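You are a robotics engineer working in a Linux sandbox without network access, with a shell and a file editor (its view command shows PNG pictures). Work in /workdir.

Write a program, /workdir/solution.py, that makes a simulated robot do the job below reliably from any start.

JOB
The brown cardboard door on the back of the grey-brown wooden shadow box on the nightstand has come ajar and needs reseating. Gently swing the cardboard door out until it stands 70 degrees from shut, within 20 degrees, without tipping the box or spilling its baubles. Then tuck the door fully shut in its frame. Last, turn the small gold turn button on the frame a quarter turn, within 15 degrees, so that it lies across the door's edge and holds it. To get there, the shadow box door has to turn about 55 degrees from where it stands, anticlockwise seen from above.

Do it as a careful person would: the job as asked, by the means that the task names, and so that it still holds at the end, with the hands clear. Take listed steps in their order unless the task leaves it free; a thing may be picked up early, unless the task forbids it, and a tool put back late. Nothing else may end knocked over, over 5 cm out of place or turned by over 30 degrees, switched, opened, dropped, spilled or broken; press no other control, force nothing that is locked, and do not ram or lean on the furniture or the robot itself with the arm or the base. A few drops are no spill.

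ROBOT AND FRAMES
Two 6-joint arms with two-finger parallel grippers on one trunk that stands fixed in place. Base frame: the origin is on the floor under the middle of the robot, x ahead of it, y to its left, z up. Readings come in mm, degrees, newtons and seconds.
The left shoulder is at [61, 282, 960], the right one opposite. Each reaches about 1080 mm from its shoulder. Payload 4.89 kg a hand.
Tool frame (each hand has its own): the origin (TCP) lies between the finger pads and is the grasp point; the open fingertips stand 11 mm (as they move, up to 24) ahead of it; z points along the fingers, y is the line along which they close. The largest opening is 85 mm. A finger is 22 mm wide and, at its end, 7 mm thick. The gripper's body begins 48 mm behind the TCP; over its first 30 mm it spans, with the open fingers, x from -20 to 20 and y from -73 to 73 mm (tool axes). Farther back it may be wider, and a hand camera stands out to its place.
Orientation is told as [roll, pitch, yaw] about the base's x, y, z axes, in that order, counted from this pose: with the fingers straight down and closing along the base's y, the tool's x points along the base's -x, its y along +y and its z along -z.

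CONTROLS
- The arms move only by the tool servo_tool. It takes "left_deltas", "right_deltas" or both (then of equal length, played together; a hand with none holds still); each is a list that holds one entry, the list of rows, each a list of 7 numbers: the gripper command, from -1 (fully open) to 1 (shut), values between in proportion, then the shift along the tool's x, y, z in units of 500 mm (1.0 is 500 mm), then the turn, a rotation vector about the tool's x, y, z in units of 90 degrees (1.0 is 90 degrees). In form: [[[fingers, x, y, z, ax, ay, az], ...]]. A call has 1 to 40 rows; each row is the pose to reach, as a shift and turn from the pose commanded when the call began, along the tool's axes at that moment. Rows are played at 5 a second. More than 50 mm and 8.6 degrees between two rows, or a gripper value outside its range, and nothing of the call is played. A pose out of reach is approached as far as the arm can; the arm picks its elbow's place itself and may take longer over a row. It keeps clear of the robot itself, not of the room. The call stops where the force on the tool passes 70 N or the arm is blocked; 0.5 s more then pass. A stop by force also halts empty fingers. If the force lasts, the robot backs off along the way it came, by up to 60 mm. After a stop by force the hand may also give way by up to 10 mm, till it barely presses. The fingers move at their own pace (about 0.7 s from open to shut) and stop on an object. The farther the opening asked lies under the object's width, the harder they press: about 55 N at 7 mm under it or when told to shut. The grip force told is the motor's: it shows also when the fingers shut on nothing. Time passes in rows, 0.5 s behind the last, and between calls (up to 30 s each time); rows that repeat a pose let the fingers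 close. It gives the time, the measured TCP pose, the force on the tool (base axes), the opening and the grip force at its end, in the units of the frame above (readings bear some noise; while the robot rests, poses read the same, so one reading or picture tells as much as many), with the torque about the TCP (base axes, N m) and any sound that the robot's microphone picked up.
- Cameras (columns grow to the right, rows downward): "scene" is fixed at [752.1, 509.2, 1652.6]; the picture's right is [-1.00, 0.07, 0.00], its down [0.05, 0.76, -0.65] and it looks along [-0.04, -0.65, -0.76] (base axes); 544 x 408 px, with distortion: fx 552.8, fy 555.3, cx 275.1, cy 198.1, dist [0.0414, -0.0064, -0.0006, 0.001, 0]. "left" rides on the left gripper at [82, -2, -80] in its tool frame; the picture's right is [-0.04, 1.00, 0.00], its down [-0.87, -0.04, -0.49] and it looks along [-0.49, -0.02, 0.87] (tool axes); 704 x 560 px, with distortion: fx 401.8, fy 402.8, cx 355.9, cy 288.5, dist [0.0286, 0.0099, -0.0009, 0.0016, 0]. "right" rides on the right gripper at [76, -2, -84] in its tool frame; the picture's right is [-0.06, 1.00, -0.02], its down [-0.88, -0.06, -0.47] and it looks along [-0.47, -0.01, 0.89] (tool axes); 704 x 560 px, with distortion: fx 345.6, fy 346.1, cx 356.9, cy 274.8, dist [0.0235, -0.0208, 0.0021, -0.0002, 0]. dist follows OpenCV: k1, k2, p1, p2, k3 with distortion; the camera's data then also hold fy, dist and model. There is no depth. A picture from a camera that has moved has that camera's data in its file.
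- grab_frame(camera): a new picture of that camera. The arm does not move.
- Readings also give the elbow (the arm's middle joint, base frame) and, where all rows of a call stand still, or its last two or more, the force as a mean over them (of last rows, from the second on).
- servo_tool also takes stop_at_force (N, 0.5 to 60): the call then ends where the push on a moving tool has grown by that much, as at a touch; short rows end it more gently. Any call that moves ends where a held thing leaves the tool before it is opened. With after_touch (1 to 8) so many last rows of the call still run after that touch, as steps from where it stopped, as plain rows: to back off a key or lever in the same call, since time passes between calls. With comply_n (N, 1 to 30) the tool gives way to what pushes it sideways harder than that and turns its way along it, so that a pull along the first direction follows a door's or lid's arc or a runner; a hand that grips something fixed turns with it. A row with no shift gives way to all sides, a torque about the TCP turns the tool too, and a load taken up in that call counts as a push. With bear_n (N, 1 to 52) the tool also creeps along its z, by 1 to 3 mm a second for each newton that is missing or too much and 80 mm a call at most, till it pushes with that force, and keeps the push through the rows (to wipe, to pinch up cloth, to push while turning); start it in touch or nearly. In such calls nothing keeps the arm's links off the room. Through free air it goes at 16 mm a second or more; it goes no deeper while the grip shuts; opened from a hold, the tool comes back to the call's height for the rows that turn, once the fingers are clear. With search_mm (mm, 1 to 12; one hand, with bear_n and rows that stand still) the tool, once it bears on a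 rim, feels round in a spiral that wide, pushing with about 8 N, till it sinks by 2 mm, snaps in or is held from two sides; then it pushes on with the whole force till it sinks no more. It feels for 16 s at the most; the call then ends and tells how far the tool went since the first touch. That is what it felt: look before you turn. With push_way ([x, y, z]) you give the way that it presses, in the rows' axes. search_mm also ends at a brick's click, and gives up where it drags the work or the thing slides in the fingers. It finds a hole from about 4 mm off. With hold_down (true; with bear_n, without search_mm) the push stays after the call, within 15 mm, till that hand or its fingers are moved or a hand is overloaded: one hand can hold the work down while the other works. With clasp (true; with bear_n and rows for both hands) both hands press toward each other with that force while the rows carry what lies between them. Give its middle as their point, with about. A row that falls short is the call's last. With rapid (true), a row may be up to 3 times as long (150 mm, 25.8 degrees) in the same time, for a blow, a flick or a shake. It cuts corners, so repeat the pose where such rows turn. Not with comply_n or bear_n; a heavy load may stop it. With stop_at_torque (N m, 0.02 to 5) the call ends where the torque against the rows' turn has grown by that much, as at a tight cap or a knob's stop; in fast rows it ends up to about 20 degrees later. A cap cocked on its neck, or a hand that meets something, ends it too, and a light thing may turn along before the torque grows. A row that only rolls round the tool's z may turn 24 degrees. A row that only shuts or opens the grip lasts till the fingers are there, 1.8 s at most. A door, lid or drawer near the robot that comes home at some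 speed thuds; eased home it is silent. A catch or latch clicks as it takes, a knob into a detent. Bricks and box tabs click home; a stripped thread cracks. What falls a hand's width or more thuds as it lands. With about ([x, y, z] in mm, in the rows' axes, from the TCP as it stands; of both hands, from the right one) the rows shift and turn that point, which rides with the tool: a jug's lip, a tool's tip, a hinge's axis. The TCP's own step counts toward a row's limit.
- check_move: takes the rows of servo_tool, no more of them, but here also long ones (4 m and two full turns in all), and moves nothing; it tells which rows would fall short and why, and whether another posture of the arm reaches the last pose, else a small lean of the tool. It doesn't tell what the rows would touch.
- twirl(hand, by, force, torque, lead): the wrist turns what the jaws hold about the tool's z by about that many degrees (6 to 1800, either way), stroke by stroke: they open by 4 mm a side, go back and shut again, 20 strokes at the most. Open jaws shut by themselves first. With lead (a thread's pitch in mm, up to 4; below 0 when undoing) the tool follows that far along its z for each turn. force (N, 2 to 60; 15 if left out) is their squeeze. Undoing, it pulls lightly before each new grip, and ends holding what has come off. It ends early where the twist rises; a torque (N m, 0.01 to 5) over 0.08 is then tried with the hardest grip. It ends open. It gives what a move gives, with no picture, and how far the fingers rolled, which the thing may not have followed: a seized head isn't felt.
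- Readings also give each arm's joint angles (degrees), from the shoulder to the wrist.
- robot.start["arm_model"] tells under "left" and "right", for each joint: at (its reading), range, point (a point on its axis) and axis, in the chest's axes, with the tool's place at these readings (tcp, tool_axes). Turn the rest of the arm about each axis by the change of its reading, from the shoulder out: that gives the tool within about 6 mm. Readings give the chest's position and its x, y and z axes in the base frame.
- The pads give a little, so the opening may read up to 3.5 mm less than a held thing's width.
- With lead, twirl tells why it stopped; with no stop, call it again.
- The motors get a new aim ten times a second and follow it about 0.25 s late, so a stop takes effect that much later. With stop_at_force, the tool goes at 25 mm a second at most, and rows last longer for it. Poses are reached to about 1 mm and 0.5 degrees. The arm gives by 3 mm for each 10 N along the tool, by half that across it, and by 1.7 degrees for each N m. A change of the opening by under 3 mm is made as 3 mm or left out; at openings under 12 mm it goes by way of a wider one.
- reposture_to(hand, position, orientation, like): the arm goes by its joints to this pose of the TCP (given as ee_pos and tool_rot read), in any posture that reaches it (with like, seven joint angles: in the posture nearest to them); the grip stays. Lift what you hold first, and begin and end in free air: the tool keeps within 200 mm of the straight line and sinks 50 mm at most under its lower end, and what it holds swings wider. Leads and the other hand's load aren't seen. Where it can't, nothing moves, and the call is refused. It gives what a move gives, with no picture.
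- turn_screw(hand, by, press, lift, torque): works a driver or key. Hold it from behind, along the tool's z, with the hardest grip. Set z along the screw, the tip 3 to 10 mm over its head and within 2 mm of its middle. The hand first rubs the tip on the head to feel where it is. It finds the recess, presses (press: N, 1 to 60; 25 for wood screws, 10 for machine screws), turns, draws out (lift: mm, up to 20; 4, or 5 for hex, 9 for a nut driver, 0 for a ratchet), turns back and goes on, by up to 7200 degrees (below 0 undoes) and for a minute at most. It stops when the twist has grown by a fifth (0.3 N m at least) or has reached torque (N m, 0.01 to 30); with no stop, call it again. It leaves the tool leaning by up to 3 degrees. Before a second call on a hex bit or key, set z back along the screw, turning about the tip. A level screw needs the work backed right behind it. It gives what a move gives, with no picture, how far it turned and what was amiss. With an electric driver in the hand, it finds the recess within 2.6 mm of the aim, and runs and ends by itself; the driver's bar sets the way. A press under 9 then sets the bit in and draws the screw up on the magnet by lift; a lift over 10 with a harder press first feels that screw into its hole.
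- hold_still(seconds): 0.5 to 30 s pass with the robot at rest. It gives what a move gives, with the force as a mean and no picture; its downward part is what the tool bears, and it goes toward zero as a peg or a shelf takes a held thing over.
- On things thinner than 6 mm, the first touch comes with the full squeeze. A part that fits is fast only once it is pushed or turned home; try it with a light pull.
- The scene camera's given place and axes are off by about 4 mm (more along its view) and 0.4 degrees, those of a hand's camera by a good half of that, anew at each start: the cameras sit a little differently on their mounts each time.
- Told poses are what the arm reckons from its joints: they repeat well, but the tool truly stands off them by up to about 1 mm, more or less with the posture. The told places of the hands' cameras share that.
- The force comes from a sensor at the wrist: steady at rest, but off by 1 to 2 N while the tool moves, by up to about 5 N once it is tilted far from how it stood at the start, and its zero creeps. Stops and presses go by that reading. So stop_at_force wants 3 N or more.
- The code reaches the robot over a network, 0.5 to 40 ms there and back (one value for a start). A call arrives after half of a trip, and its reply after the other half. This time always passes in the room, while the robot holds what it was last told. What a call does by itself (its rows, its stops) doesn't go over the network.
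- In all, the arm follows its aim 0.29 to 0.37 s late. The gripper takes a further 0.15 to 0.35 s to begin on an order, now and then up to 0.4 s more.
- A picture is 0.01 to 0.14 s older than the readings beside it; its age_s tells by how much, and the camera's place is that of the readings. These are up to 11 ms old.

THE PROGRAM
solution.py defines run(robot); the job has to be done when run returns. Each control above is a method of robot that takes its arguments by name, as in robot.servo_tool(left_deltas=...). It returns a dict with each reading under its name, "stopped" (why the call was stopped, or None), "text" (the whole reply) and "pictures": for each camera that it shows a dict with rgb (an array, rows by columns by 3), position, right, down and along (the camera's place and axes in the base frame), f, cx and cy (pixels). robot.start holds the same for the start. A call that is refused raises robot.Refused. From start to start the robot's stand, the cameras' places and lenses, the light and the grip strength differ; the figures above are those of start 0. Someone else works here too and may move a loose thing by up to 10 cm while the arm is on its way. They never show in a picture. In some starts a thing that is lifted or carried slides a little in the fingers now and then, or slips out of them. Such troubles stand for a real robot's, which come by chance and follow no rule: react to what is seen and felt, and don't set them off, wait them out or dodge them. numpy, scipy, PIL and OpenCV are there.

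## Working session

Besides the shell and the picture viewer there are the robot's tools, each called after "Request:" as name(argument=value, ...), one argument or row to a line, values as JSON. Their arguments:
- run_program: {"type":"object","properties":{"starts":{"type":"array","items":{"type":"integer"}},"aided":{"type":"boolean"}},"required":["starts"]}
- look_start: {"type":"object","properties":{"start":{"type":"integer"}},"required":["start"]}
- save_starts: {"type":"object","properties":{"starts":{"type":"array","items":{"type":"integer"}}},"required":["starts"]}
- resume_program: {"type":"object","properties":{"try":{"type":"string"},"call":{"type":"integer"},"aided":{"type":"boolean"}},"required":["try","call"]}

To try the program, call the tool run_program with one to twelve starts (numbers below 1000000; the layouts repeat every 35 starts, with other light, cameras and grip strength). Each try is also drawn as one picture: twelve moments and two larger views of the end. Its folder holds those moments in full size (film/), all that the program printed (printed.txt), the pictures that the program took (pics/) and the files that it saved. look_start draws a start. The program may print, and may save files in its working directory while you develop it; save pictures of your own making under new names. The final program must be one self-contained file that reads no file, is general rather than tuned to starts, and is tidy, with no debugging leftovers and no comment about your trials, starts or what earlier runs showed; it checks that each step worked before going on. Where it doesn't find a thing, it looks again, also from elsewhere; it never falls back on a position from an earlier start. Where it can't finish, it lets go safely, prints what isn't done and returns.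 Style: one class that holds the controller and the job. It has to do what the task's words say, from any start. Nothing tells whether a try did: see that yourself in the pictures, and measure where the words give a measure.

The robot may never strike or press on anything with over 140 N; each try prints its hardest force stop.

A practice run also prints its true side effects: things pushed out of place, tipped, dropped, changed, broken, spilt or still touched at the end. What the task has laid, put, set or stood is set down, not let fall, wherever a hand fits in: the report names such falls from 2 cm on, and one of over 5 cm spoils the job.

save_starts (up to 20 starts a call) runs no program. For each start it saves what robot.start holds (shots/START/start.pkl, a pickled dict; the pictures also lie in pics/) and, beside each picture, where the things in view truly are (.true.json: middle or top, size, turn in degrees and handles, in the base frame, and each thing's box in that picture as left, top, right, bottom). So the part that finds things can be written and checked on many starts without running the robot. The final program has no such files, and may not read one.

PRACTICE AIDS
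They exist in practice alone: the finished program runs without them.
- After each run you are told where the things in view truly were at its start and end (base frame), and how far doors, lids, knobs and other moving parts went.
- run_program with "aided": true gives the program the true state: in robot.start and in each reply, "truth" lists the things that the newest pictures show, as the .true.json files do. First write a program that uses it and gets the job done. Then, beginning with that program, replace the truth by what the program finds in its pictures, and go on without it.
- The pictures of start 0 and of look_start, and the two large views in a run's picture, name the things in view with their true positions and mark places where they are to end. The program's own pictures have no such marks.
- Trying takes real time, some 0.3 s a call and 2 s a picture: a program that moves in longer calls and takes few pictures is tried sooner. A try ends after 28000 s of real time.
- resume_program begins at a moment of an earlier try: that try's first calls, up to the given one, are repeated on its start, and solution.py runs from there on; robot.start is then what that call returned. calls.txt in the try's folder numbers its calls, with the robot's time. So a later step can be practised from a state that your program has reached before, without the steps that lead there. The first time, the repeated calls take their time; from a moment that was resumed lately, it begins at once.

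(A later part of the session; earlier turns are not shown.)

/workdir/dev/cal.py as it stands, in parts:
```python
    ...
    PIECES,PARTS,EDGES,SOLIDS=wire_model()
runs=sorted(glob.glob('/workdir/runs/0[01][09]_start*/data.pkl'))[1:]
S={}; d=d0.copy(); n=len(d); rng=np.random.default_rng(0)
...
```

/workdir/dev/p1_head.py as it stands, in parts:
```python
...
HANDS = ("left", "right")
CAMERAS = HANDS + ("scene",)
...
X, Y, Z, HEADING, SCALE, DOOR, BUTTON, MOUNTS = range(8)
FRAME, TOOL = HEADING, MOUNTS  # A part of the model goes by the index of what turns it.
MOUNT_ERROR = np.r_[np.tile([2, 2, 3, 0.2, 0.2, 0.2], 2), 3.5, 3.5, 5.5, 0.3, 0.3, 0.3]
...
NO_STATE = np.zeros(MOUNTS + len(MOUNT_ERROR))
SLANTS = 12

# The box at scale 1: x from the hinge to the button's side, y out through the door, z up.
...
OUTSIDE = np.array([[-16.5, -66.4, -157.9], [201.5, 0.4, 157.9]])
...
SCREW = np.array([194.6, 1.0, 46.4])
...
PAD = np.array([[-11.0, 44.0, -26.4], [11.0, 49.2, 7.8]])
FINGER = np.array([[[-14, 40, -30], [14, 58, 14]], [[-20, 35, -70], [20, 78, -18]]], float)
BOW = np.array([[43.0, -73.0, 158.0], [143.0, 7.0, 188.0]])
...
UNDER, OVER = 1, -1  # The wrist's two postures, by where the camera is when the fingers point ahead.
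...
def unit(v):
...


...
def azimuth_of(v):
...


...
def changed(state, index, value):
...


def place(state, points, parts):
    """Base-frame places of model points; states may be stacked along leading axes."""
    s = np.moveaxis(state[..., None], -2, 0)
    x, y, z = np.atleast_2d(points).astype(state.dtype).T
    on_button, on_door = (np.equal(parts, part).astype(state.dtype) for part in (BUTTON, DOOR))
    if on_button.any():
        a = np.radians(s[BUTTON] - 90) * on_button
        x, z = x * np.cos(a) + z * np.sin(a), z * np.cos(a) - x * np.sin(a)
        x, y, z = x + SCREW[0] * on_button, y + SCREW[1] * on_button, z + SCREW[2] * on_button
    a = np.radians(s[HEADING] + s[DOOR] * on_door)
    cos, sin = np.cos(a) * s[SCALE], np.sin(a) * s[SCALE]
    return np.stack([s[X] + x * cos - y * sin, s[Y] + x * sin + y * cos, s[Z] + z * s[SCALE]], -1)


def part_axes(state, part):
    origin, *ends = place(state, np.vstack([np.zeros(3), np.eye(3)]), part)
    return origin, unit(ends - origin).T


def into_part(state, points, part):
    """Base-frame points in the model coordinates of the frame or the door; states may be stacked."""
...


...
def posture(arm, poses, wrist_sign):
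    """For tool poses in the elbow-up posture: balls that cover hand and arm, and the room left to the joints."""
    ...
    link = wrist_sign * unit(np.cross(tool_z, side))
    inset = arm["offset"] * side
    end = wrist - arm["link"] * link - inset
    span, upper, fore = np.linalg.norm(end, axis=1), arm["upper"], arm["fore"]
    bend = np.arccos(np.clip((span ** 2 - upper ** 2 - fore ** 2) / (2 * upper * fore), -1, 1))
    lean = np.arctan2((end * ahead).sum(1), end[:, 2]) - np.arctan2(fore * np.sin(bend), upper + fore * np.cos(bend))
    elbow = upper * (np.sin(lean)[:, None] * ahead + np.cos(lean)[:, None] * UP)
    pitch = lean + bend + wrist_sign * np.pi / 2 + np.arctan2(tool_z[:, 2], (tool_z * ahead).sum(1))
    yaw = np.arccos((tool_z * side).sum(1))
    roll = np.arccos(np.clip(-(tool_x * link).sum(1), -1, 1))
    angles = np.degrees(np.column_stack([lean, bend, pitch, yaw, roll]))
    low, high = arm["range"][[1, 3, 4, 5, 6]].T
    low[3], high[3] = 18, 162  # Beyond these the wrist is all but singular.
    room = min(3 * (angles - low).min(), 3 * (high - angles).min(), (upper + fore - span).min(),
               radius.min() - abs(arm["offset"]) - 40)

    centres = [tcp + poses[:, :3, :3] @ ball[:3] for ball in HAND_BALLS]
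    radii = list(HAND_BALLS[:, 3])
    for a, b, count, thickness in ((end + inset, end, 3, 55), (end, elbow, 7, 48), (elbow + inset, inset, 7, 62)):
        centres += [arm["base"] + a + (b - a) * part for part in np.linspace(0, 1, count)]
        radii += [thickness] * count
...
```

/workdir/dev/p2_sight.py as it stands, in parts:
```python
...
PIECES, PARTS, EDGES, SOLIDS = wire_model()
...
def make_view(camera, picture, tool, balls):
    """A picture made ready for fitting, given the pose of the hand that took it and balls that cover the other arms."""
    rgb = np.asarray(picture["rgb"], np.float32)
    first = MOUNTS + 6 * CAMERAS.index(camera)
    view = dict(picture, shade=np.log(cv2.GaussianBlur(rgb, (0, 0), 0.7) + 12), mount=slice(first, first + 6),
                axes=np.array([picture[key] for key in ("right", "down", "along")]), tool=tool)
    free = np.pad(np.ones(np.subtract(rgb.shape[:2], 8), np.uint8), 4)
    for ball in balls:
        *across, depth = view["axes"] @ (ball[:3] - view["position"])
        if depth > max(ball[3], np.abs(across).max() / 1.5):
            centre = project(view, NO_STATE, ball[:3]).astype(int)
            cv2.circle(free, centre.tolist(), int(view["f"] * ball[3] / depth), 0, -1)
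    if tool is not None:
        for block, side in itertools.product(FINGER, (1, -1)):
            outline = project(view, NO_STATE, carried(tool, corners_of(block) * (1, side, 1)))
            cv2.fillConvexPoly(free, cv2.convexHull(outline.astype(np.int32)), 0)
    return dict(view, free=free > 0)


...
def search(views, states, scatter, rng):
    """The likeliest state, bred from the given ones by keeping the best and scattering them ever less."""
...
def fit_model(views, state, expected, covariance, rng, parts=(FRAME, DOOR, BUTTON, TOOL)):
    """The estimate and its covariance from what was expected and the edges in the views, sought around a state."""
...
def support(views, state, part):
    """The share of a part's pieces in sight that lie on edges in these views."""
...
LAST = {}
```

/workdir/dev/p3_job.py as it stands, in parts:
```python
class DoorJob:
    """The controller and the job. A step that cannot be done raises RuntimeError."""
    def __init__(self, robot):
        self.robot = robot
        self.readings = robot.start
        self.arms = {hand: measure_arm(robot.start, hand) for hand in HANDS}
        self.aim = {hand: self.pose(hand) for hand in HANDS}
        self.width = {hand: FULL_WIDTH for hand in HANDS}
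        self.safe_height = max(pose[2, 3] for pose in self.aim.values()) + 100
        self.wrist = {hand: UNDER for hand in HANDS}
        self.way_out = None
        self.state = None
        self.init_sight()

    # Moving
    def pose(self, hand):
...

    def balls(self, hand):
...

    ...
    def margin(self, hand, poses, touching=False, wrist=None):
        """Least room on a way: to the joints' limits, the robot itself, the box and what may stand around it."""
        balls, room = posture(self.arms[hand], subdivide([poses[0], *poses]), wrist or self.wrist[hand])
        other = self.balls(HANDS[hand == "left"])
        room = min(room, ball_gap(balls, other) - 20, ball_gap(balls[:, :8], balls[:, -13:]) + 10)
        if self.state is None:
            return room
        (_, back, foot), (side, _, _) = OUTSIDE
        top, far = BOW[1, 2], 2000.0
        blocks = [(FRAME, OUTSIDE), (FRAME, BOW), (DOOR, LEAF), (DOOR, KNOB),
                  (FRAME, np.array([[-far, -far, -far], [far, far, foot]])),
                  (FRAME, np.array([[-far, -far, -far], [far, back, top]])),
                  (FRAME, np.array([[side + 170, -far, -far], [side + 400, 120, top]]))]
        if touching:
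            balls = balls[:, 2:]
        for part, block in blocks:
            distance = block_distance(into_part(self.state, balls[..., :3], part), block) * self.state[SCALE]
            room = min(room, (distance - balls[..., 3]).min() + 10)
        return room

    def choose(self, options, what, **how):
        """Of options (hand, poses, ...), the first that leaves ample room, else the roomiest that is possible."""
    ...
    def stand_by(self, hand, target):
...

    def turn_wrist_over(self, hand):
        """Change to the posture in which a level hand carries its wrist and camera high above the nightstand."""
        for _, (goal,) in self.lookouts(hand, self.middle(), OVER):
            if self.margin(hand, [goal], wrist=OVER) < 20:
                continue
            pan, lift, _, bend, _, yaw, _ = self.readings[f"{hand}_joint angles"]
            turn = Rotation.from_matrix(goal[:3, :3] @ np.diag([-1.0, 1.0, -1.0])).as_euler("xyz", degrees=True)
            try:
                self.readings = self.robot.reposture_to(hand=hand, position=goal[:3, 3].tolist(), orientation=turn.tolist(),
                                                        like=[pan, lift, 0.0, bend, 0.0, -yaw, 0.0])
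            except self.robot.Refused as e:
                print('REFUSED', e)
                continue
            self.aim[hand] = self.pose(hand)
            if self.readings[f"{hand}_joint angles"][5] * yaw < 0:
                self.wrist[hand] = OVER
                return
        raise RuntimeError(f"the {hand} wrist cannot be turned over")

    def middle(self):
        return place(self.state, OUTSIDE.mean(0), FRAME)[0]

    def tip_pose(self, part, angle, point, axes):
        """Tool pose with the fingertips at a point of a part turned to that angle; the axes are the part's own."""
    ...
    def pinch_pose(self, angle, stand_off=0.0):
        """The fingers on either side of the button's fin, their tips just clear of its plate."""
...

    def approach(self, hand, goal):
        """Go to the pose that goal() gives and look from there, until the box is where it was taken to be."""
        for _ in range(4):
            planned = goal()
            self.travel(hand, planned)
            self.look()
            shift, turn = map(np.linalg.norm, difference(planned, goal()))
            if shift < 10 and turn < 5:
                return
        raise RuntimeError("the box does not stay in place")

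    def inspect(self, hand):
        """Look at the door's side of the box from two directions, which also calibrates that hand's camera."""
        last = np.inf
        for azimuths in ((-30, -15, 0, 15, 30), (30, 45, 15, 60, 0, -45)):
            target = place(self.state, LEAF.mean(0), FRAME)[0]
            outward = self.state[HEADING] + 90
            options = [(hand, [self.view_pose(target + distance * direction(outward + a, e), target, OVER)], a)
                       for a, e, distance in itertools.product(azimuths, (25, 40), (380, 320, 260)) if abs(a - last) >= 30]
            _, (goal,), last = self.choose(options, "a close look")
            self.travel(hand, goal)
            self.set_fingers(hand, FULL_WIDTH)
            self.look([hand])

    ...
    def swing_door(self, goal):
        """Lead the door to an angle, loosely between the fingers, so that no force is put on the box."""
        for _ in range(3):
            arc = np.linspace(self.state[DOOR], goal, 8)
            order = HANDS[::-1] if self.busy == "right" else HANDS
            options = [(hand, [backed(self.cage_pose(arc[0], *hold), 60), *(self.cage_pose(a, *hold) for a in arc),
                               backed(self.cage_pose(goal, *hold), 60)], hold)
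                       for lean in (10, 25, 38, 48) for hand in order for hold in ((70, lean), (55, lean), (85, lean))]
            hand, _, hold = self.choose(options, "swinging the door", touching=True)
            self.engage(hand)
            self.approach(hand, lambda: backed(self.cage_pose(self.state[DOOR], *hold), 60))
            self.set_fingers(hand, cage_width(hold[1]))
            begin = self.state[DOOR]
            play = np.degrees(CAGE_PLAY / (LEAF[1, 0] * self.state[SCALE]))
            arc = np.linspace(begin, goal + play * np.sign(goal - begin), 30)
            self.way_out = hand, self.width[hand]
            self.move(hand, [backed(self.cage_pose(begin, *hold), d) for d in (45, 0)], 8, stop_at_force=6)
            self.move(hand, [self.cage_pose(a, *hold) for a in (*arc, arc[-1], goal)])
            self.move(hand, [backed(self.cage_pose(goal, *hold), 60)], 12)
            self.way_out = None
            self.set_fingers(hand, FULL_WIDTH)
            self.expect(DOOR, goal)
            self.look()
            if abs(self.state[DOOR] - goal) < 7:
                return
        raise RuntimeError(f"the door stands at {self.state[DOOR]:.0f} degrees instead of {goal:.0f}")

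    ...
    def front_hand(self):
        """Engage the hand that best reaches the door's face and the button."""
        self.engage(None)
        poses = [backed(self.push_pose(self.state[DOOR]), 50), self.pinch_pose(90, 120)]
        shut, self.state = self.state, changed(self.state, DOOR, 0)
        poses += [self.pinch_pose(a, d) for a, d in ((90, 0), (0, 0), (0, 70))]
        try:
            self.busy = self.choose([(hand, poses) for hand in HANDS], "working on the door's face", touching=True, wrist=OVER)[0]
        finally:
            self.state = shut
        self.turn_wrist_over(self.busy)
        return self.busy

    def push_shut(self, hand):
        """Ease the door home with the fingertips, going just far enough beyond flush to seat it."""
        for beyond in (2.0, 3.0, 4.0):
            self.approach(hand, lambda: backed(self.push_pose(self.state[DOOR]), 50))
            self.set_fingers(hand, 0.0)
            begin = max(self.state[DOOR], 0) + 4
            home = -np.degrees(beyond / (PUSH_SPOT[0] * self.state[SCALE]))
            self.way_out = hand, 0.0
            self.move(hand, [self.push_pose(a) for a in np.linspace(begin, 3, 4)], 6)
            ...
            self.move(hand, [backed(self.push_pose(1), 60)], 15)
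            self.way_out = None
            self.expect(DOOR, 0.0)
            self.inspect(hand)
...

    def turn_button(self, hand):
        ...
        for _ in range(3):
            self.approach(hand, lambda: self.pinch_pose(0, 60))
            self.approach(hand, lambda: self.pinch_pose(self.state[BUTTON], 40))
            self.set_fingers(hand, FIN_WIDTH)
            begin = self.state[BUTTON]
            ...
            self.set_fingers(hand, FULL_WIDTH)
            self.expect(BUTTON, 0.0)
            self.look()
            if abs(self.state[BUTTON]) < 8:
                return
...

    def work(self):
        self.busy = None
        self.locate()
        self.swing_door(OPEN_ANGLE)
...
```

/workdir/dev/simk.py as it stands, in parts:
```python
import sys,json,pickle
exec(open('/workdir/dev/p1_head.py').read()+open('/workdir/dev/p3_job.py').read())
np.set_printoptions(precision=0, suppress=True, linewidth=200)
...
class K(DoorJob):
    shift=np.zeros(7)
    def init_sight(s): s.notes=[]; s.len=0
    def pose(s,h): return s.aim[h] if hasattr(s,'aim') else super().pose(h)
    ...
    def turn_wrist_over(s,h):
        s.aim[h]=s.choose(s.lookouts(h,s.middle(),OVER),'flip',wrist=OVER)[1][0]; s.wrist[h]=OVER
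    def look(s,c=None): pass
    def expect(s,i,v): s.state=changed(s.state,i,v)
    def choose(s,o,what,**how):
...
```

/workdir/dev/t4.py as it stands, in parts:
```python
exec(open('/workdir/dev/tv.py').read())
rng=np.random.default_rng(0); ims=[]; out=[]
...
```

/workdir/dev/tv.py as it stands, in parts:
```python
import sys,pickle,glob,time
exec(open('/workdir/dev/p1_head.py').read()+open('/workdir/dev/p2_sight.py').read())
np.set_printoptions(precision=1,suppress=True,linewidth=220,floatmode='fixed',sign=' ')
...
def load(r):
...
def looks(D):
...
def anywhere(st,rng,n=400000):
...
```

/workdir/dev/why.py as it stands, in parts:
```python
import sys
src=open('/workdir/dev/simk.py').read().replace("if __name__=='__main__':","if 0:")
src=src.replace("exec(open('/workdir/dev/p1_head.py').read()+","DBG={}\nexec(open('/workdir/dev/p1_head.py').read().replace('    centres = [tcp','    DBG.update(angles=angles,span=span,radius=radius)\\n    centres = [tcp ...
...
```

View /workdir/pics/m.png

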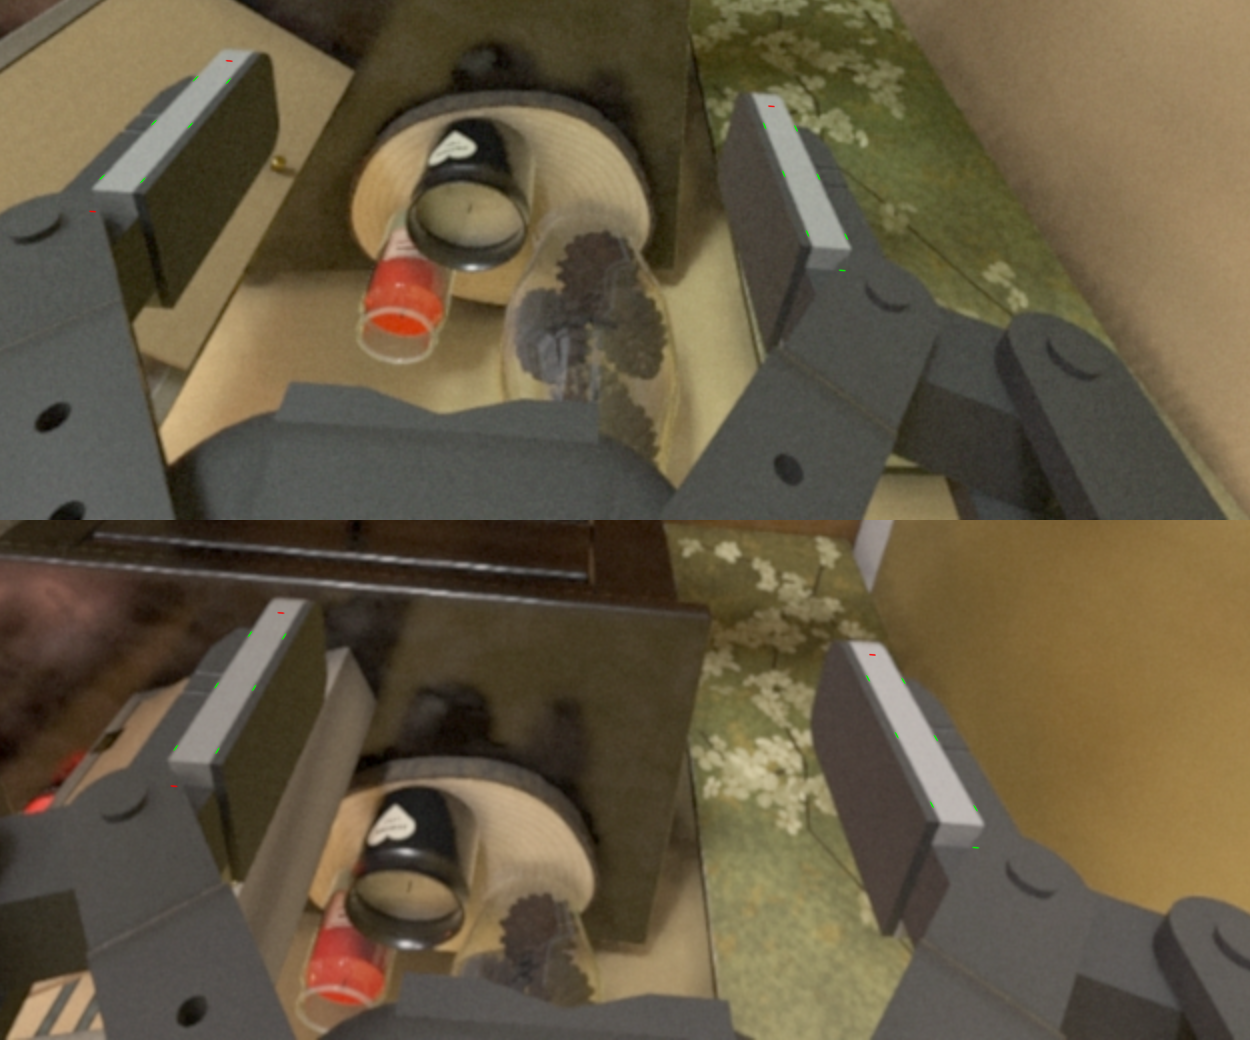

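```bash
cd /workdir; python3 - <<'E'
s=open('/workdir/dev/p1_head.py').read()
s=s.replace("low[3], high[3] = 18, 162  # Beyond these the wrist is all but singular.","low[3], high[3] = 18, 148  # Beyond these the wrist is all but singular, or the camera meets the arm.")
s=s.replace("FINGER = np.array([[[-14, 40, -30], [14, 58, 14]], [[-20, 35, -70], [20, 78, -18]]], float)","FINGER = np.array([[[-14, 40, -30], [14, 58, 14]], [[-20, 35, -70], [20, 78, -18]], [[-30, 0, -75], [30, 45, -60]]])")
open('/workdir/dev/p1_head.py','w').write(s)

s=open('/workdir/dev/p3_job.py').read()
s=s.replace('''        self.way_out = None
        self.state = None
        self.init_sight()
''','''        self.busy = None  # The hand that works; the other one stands by and watches.
        self.way_out = None  # While that hand is at the box: the opening with which it can draw back.
        self.rng = np.random.default_rng(0)
        self.state = self.covariance = None
        self.prior = None  # The state and its covariance as expected after the last touch,
        self.views = []  # and all views taken since.
''')
s=s.replace('''                  (FRAME, np.array([[side + 170, -far, -far], [side + 400, 120, top]]))]''','''                  (FRAME, np.array([[side + 170, -far, -far], [side + 400, 120, top]])),
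                  (FRAME, np.array([[-600, -far, -far], [-30, 480, 50]]))]''')
s=s.replace("(25, 40), (380, 320, 260)","(28, 45), (380, 320, 260)")
s=s.replace('''    def approach(self, hand, goal):''','''    # Seeing

    def view(self, camera, reply=None):
        picture = (reply or self.robot.grab_frame(camera=camera))["pictures"][camera]
        arms = np.vstack([self.balls(hand) for hand in HANDS if hand != camera])
        return make_view(camera, picture, self.pose(camera) if camera in HANDS else None, arms)

    def calibrate(self, views):
        """How far the hands' cameras are off their given places, from where they see the open fingers."""
        state, covariance = changed(NO_STATE, SCALE, 1.0), np.diag(np.r_[SEARCH_ERROR, MOUNT_ERROR] ** 2)
        for view in views:
            along = np.r_[view["axes"] @ view["tool"][:3, 2], 0, 0, 0]
            fits = [fit_model([view], changed(state, view["mount"], depth * along), state, covariance, self.rng, [TOOL])
                    for depth in range(-9, 10, 3)]
            state, covariance = max(fits, key=lambda fit: support([view], fit[0], TOOL))
        return state, covariance

    def refit(self, fresh):
        """Fit the model to the views since the last touch. Returns whether the fresh ones bear the result out."""
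        self.state, self.covariance = fit_model(self.views, self.state, *self.prior, self.rng)
        return min(support(fresh, self.state, part) for part in (FRAME, DOOR)) > MIN_SUPPORT

    def find(self, views, states, scatter, covariance):
        """Search the views for the box, starting from those states. Returns whether it was found."""
        self.state, self.views = search(views, states, scatter, self.rng), views
        self.prior = self.state, covariance
        return self.refit(views)

    def locate(self):
        """Find the box anywhere before the robot, turning the hands' cameras to the likeliest place."""
        views = [self.view(camera, self.robot.start) for camera in CAMERAS]
        state, covariance = self.calibrate(views[:2])
        states = scattered(state, (350, -650, 650, -75, -0.14, 5, 90), (1250, 650, 1100, 75, 0.12, 30, 90), self.rng)
        states[:, HEADING] += azimuth_of(states.T) + 90
        target = middle_of(search(views, states, SCATTER, self.rng))
        for elsewhere in ((0, 0, 0), (0, 250, 0), (0, -250, 0), (-200, 0, 0)):
            for hand in HANDS:
                self.stand_by(hand, target + elsewhere)
            views = views[-3:] + [self.view(camera) for camera in CAMERAS]
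            if self.find(views, states, SCATTER, covariance) and np.linalg.norm(middle_of(self.state) - target) < 150:
                return
            target, self.state = middle_of(self.state), None
        raise RuntimeError("the shadow box is not to be seen")

    def look(self, cameras=HANDS):
        """Bring the estimate up to date; if box or door are not as expected, seek them, also from farther off."""
        known, covariance = self.state, loosened(self.prior[1], SEARCH_ERROR * SLIDING)
        fresh = [self.view(camera) for camera in cameras]
        self.views = self.views + fresh
        if self.refit(fresh):
            return
        states = scattered(changed(known, DOOR, 0), (-130, -130, 0, -35, 0, 0, 0), (130, 130, 0, 35, 0, 110, 0), self.rng)
        for withdraw in (False, True, True):
            if withdraw:
                self.stand_by(self.busy, middle_of(known) + self.rng.uniform(-60, 60, 3))
            if self.find([self.view(camera) for camera in CAMERAS], states, SCATTER * SLIDING, covariance):
                return
            self.state = known
        raise RuntimeError("the shadow box is lost from sight")

    def expect(self, part, angle, error):
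        """Begin afresh after a touch, which should have turned a part to that angle and may have nudged the box."""
        self.state, self.views = changed(self.state, part, angle), []
        self.prior = self.state, loosened(self.covariance, changed(TOUCH_ERROR, part, error))

    def sight_button(self, hand):
        """Measure the button's angle afresh in the hand's last, close view."""
        close = [view for view in self.views if view["camera"] == hand][-1:]
        angle = max(range(-20, 121, 4), key=lambda a: support(close, changed(self.state, BUTTON, a), BUTTON))
        self.state = changed(self.state, BUTTON, angle)
        self.prior = changed(self.prior[0], BUTTON, angle), loosened(self.prior[1], 4 * np.eye(MOUNTS)[BUTTON])
        self.refit(close)
        if support(close, self.state, BUTTON) < MIN_SUPPORT:
            raise RuntimeError("the turn button is not to be seen")
        return self.state[BUTTON]

    def approach(self, hand, goal):''')
s=s.replace('''    def middle(self):
        return place(self.state, OUTSIDE.mean(0), FRAME)[0]

''','').replace("self.middle()","middle_of(self.state)")
s=s.replace('''            except self.robot.Refused as e:
                print('REFUSED', e)
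''','''            except self.robot.Refused:
''')
s=s.replace("self.expect(DOOR, goal)","self.expect(DOOR, goal, 3.0)").replace("self.expect(DOOR, 0.0)","self.expect(DOOR, 0.0, 1.0)").replace("self.expect(BUTTON, 0.0)","self.expect(BUTTON, 0.0, 3.0)")
s=s.replace('''        try:
            self.busy = self.choose([(hand, poses) for hand in HANDS], "working on the door's face", touching=True, wrist=OVER)[0]
''','''        order = sorted(HANDS, key=lambda hand: -posture(self.arms[hand], np.array(poses), OVER)[1])
        try:
            self.busy = self.choose([(hand, poses) for hand in order], "working on the door's face", touching=True, wrist=OVER)[0]
''')
s=s.replace('''            self.approach(hand, lambda: self.pinch_pose(0, 60))
''','''            self.approach(hand, lambda: self.pinch_pose(0, 60))
            self.sight_button(hand)
''').replace("if abs(self.state[BUTTON]) < 8:","if abs(self.sight_button(hand)) < 8:").replace("        self.busy = None\n        self.locate()","        self.locate()")
s+='''        self.stand_by(hand, middle_of(self.state))
'''
open('/workdir/dev/p3_job.py','w').write(s)

s=open('/workdir/dev/p1_head.py').read()
s=s.replace("SLANTS = 12\n","""SCATTER = np.array([25, 25, 25, 10, 0.04, 5, 0])  # The first steps of a search,
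SEARCH_ERROR = np.array([5, 5, 6, 2, 0.02, 2.5, 3])  # and how near it gets.
TOUCH_ERROR = np.array([2, 2, 0.2, 1, 0, 0.3, 1])
SLIDING = np.array([1, 1, 0, 1, 0, 1, 0])  # What changes when the box is moved on its stand.
MIN_SUPPORT = 0.35  # The share of a part's edges that must be seen for it to count as found.
SLANTS = 12
""")
s=s.replace('''def part_axes(''','''def middle_of(state):
    return place(state, OUTSIDE.mean(0), FRAME)[0]


def part_axes(''')
s=s.replace('''def place(state''','''def loosened(covariance, errors):
    """The covariance with more uncertainty about the box."""
    return covariance + np.diag(changed(NO_STATE, slice(MOUNTS), errors) ** 2)


def scattered(state, low, high, rng, count=300000):
    """Many states whose box differs from this one's by amounts between low and high."""
    states = np.tile(state.astype(np.float32), (count, 1))
    states[:, :MOUNTS] += rng.uniform(low, high, (count, MOUNTS))
    return states


def place(state''')
open('/workdir/dev/p1_head.py','w').write(s)
s=open('/workdir/dev/p2_sight.py').read()
s=s.replace('"along")]), tool=tool)','"along")]), tool=tool, camera=camera)')
open('/workdir/dev/p2_sight.py','w').write(s)
s=open('/workdir/dev/simk.py').read()
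s=s.replace("    def init_sight(s): s.notes=[]; s.len=0","    def __init__(s,r): s.notes=[]; s.len=0; super().__init__(r)\n    def sight_button(s,h): return s.state[BUTTON]").replace("s.middle()","middle_of(s.state)").replace("def expect(s,i,v)","def expect(s,i,v,e)")
open('/workdir/dev/simk.py','w').write(s)
E
python3 dev/simk.py 1 | cut -c1-130 | grep -E "FAIL|\([12]?[0-9]\)"; python3 dev/simk.py 1 | grep -o "face:[lr]" | cut -c6 | tr -d '\n'; echo
cat > dev/t2.py <<'E'
exec(open('/workdir/dev/tv.py').read()+open('/workdir/dev/p3_job.py').read())
for f in sorted(glob.glob('/workdir/runs/0[01][09]_start*/data.pkl'))[1:]:
    D=load(f[:-9]); j=DoorJob.__new__(DoorJob); j.rng=np.random.default_rng(int(sys.argv[1])); ep=0; out=[]; S=[]; t=time.time()
    for G in looks(D):
        T=G[0]['true']; V=[l['view'] for l in G]; tag=G[-1]['tag']
        if G[0]['epoch']!=ep:
            ep=G[0]['epoch']; j.expect(*[(DOOR,70,3),(DOOR,21,3),(DOOR,0,1),(BUTTON,0,3)][ep-1])
        if tag==1:
            st,cov=j.calibrate(V[:2]); j.find(V,anywhere(st,j.rng),SCATTER,cov); out.append(str((j.prior[0]-T)[:6]*[1,1,1,1,100,1]))
        else: j.views+=V; j.refit(V)
        if tag in (11,13): h=D['moves'][-1]['hand']; out.append('b%4.1f/%.2f'%(j.sight_button(h)-T[BUTTON],support([v for v in V if v['camera']==h],j.state,BUTTON)))
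        st=j.state; S.append([support(V,st,p) for p in (FRAME,DOOR,TOOL)])
        e=into_part(T,place(st,SCREW,FRAME),FRAME)[0]-SCREW
        if tag in (1,8,12): out.append(str(e))
        if tag in (10,12,15): out.append('d%5.2f'%st[DOOR])
    print(f[-11:-9],' '.join(out),np.min(S,0)*10,'%.0fs'%(time.time()-t),flush=True)
E
python3 dev/t2.py 0
```

```text
1  164 door:l(70,10)(44) door:l(70,10)(44) FAIL there is no room for working on the door's face
2  406 door:r(70,38)(42) door:r(55,25)(33) face:r0(17) look:r15(101) way:r0(17) way:r0(25) look:r15(101) look:r15(101) 
3  385 door:l(70,10)(44) door:l(70,10)(44) face:r0(19) look:r15(69) way:r0(19) way:r0(25) look:r15(69) look:r15(69) 
6  391 door:r(70,10)(45) door:r(70,10)(43) face:r0(26) look:r15(38) way:r0(26) look:r15(38) way:r0(29) look:r15(38) 
11  413 door:l(70,48)(36) door:l(55,38)(25) face:l0(30) look:l-15(42) look:l30(78) way:l9(36) look:l-15(42) look:l30(78) look:l-15
13  389 door:l(55,10)(38) way:l3(38) door:l(55,10)(44) face:l1(42) look:l0(15) way:l0(15) way:l0(15) look:l0(15) way:l0(15) way:l0
15  375 door:l(70,10)(44) door:l(70,10)(44) face:l1(38) look:l0(38) look:l0(38) way:l0(24) look:l0(38) 
16  388 door:l(70,10)(45) door:l(70,10)(44) face:r0(20) look:r15(71) way:r0(20) way:r0(29) look:r15(71) look:r15(71) 
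17  386 door:l(70,10)(45) door:l(70,10)(44) face:r0(28) look:r-15(43) look:r30(73) way:r9(28) look:r-15(43) look:r30(73) look:r-15
18  383 door:l(70,10)(44) door:l(70,10)(44) face:r0(22) look:r-15(42) look:r30(65) way:r3(20) look:r-15(42) way:r0(29) look:r30(65
19  400 door:r(70,10)(45) door:r(70,10)(43) face:r0(19) look:r30(40) way:r0(19) way:r0(28) look:r30(40) look:r30(40) 
20  392 door:l(70,10)(46) way:l0(17) door:l(70,10)(44) abov:l6(44) face:r0(20) look:r-30(40) look:r30(40) way:r9(20) look:r-30(40)
22  400 door:l(70,10)(44) door:l(70,10)(44) face:r0(18) look:r-30(42) look:r30(45) way:r9(18) look:r-30(42) way:r0(25) look:r30(45
lrrllrlllllllllrrrrrlrllllllllllll
73 [  3.9 -10.5  -9.9  -1.5   1.7  -0.3] [-0.1  0.9 -2.3] [-0.5  0.0 -0.1] d-0.26 b 0.9/0.76 [-0.0 -0.5 -0.1] d-0.13 b-0.8/0.62 d-0.05 [ 5.8  4.8  7.3] 9s
70 [ 3.4 -1.8 -2.2  0.7 -0.1  0.2] [-0.1 -2.2 -0.8] [ 0.1 -0.9 -0.1] d-0.21 b-0.4/0.58 [-0.2 -0.2 -0.2] d 0.08 b 1.0/0.68 d 0.07 [ 3.5  4.9  6.3] 9s
71 [ 0.2  1.3  1.6  0.1 -0.1  1.2] [ 0.1  1.0  0.9] [ 0.3  0.3  0.6] d-0.21 b-0.1/0.73 [ 0.6  0.0  0.4] d-0.09 b 0.8/0.69 d-0.08 [ 5.0  5.3  6.0] 9s
72 [  7.5  -9.1  -1.4  -0.8   2.0 -12.0] [-1.7 -3.9 -1.1] [-0.7 -1.5 -1.1] d-0.14 b 1.8/0.72 [-0.0 -0.7 -1.1] d-0.03 b-0.4/0.71 d-0.04 [ 3.8  3.9  7.2] 9s
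76 [ 0.8  2.2  2.1  1.2 -1.1  1.5] [ 0.7  0.6  0.8] [ 0.1  0.7  0.8] d-0.07 b 1.5/0.58 [-0.2  0.5  0.6] d-0.05 b-0.3/0.55 d-0.02 [ 5.5  4.7  7.8] 9s
81 [ 0.3 -1.5  0.1 -0.4 -0.7 -0.2] [ 1.0 -0.4  0.6] [ 0.6 -0.8 -0.2] d-0.32 b 3.6/0.63 [ 0.2 -0.4 -0.3] d-0.06 b-0.4/0.64 d-0.09 [ 5.4  4.7  7.5] 9s
83 [-1.0 -2.3 -3.7  0.4  1.7  1.2] [ 1.3  0.4 -1.4] [ 0.1 -0.5 -0.8] d-0.26 [ 5.9  5.4  7.5] 7s
87 [ 4.6 -5.1 -1.7  1.1  0.2  0.4] [-0.1 -0.0 -0.1] [-0.4  0.5  0.7] d-0.05 b 0.3/0.64 [ 0.1  0.4  0.7] d-0.06 b 1.0/0.64 d-0.07 [ 5.8  6.0  7.8] 9s
89 [-1.5  1.7  2.1  0.3 -0.4  0.5] [ 0.8 -0.9  0.7] [ 0.4 -0.5  0.3] d-0.13 b-3.5/0.62 [ 0.7 -0.3  0.4] d 1.04 b-0.8/0.70 d 1.09 [ 5.6  3.8  7.5] 8s
90 [ 0.6 -2.4 -1.5 -0.6  1.5  0.3] [ 0.9 -0.5  0.3] [-0.1 -0.2  0.1] d-0.28 b 0.3/0.55 [-0.0 -0.8  0.4] d-0.18 b 0.0/0.44 d-0.10 [ 5.9  5.1  7.9] 9s
92 [-1.3 -1.5  2.4 -0.5 -0.9 -0.2] [-2.0 -0.2  1.7] [-0.8 -0.2  0.5] d-0.01 b 2.6/0.66 [-0.3  0.3  0.4] d-0.03 b-0.9/0.49 d-0.07 [ 5.7  5.2  6.7] 9s
93 [-6.7 -2.7 -2.7 -0.9  2.1 -0.4] [-0.3  0.4  0.4] [ 0.0 -0.6  0.2] d-0.10 [ 5.2  6.7  7.4] 7s
97 [ 1.5  0.3  0.1 -0.9 -0.9  1.6] [-0.1 -0.9 -0.9] [-0.1 -0.4 -0.2] d-0.02 b 1.1/0.69 [ 0.0 -0.5 -0.1] d 0.96 b-0.5/0.67 d 0.96 [ 5.5  5.8  7.3] 9s
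```

```bash
cd /workdir; python3 - <<'E'
s=open('/workdir/dev/p1_head.py').read()
s=s.replace('yaw = np.arccos((tool_z * side).sum(1))','yaw = np.arccos((tool_z * unit(inset)).sum(1))')
open('/workdir/dev/p1_head.py','w').write(s)
s=open('/workdir/dev/p3_job.py').read()
s=s.replace("[-30, 480, 50]","[-60, 480, 45]")
open('/workdir/dev/p3_job.py','w').write(s)
E
python3 dev/simk.py 1 > /tmp/o.txt; cut -c1-130 /tmp/o.txt | grep -E "FAIL|\([12]?[0-9]\)"; grep -o "face:[lr]" /tmp/o.txt | cut -c6 | tr -d '\n'; echo
cat > dev/t5.py <<'E'
exec(open('/workdir/dev/tv.py').read()+open('/workdir/dev/p3_job.py').read())
import os
for f in sorted(glob.glob('/workdir/runs/0[01][09]_start*/data.pkl'))[1:]:
    D=load(f[:-9]); G=looks(D)[0]; T=G[0]['true']; V=[l['view'] for l in G]; out=[]; t=time.time()
    for seed in range(int(sys.argv[1])):
        j=DoorJob.__new__(DoorJob); j.rng=np.random.default_rng(seed)
        if not seed: st,cov=j.calibrate(V[:2])
        ok=j.find(V,anywhere(st,j.rng),SCATTER,cov)
        err=lambda s:np.linalg.norm(place(s,PIECES[PARTS<6,0],PARTS[PARTS<6])-place(T,PIECES[PARTS<6,0],PARTS[PARTS<6]),axis=1).max()
        out.append('%3.0f %4.1f>%4.1f %.2f/%.2f'%(LAST['score'],err(j.prior[0]),err(j.state),support(V,j.state,FRAME),support(V,j.state,DOOR)))
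    search(V,np.tile(changed(T,slice(7,None),st[7:]),(5,1)),SCATTER*0,j.rng)
    print(f[-11:-9],'T%3.0f |'%LAST['score'],' | '.join(out),'%.0fs'%(time.time()-t),flush=True)
E
python3 dev/t5.py 4
```

```text
1  384 door:l(70,10)(44) door:l(70,10)(44) face:l0(25) look:l-15(36) look:l30(106) look:l-15(36) look:l30(106) look:l-15(36) look:
6  391 door:r(70,10)(45) door:r(70,10)(43) face:r0(54) look:r15(38) look:r15(38) way:r0(29) look:r15(38) 
11  409 door:l(70,48)(36) door:l(55,38)(25) face:l0(30) look:l-15(54) look:l30(78) look:l-15(54) look:l30(78) look:l-15(54) look:l
20  385 door:l(70,10)(46) way:l0(17) door:l(70,10)(44) abov:l6(44) face:r0(48) look:r-30(40) look:r30(40) look:r-30(40) look:r30(4
23  376 door:l(70,10)(45) door:l(70,10)(43) face:r0(17) look:r0(42) look:r30(101) look:r0(42) look:r30(101) look:r0(42) look:r30(1
llrrllrlllrllrlrrrrrrlrrllrlrlllrlrTraceback (most recent call last):
  File "/workdir/dev/t5.py", line 11, in <module>
    search(V,np.tile(changed(T,slice(7,None),st[7:]),(5,1)),SCATTER*0,j.rng)
    ~~~~~~^^^^^^^^^^^^^^^^^^^^^^^^^^^^^^^^^^^^^^^^^^^^^^^^^^^^^^^^^^^^^^^^^^
  File "<string>", line 349, in search
ValueError: operands could not be broadcast together with shapes (5,11,7) (800,11,7) (5,11,7) 
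```

```bash
cd /workdir; sed -i 's/st\[7:\]),(5,1))/st[7:]),(1000,1))/' dev/t5.py; python3 dev/t5.py 4
```

```text
73 T 98 | 118 17.4> 2.8 0.63/0.56 | 105  9.4> 0.7 0.62/0.56 | 114 10.0> 0.8 0.62/0.56 | 118  6.7> 1.3 0.61/0.54 18s
70 T 88 |  91  4.6> 3.2 0.67/0.60 |  88  6.7> 2.9 0.67/0.60 |  91  5.7> 3.3 0.67/0.59 |  91  3.9> 2.8 0.67/0.60 17s
71 T106 | 105  5.0> 1.5 0.57/0.65 | 103  8.4> 1.7 0.57/0.65 | 108  4.4> 1.5 0.57/0.66 | 109  4.1> 1.5 0.57/0.65 17s
72 T 84 |  98 43.3>48.3 0.52/0.45 | 103 10.3> 6.7 0.57/0.47 | 106  8.6> 5.2 0.56/0.48 | 101  8.0> 5.7 0.57/0.47 17s
76 T 95 | 105  7.9> 1.5 0.56/0.58 |  95 34.4>40.1 0.51/0.48 | 101  7.8> 1.4 0.56/0.59 | 102  7.9> 1.5 0.56/0.59 17s
81 T 88 |  92  4.1> 1.5 0.55/0.66 |  90  6.2> 1.6 0.55/0.66 |  91  5.3> 1.5 0.55/0.66 |  86  3.8> 1.4 0.55/0.66 19s
83 T 75 |  91  9.8> 2.8 0.59/0.54 |  91  9.8> 2.6 0.59/0.54 |  93 10.9> 2.6 0.59/0.55 |  88 15.4> 2.6 0.59/0.55 17s
87 T 97 | 115  8.6> 1.0 0.60/0.62 | 124 11.3> 0.8 0.60/0.62 | 125  7.1> 0.9 0.60/0.62 | 122  8.4> 0.8 0.60/0.62 17s
89 T107 | 108  4.4> 2.5 0.64/0.70 | 105  7.0> 2.5 0.64/0.70 | 104  5.9> 2.6 0.64/0.69 | 104  7.0> 2.7 0.64/0.69 17s
90 T105 | 100  4.9> 1.3 0.61/0.60 | 106  4.9> 1.4 0.61/0.59 | 111  3.5> 1.4 0.61/0.60 | 103  6.6> 1.4 0.61/0.59 17s
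92 T132 | 134  5.0> 3.1 0.67/0.57 | 126  6.0> 3.1 0.67/0.57 | 131  6.9> 3.1 0.67/0.57 | 131  4.8> 2.9 0.67/0.57 18s
93 T 51 |  71  9.7> 0.8 0.58/0.70 |  67 11.2> 0.8 0.58/0.70 |  74 10.0> 0.8 0.57/0.70 |  69 15.0> 0.7 0.58/0.70 17s
97 T119 | 122  4.7> 1.6 0.64/0.66 | 127  4.5> 1.8 0.64/0.66 | 121  4.6> 1.6 0.64/0.66 | 121  4.8> 1.6 0.64/0.66 18s
```

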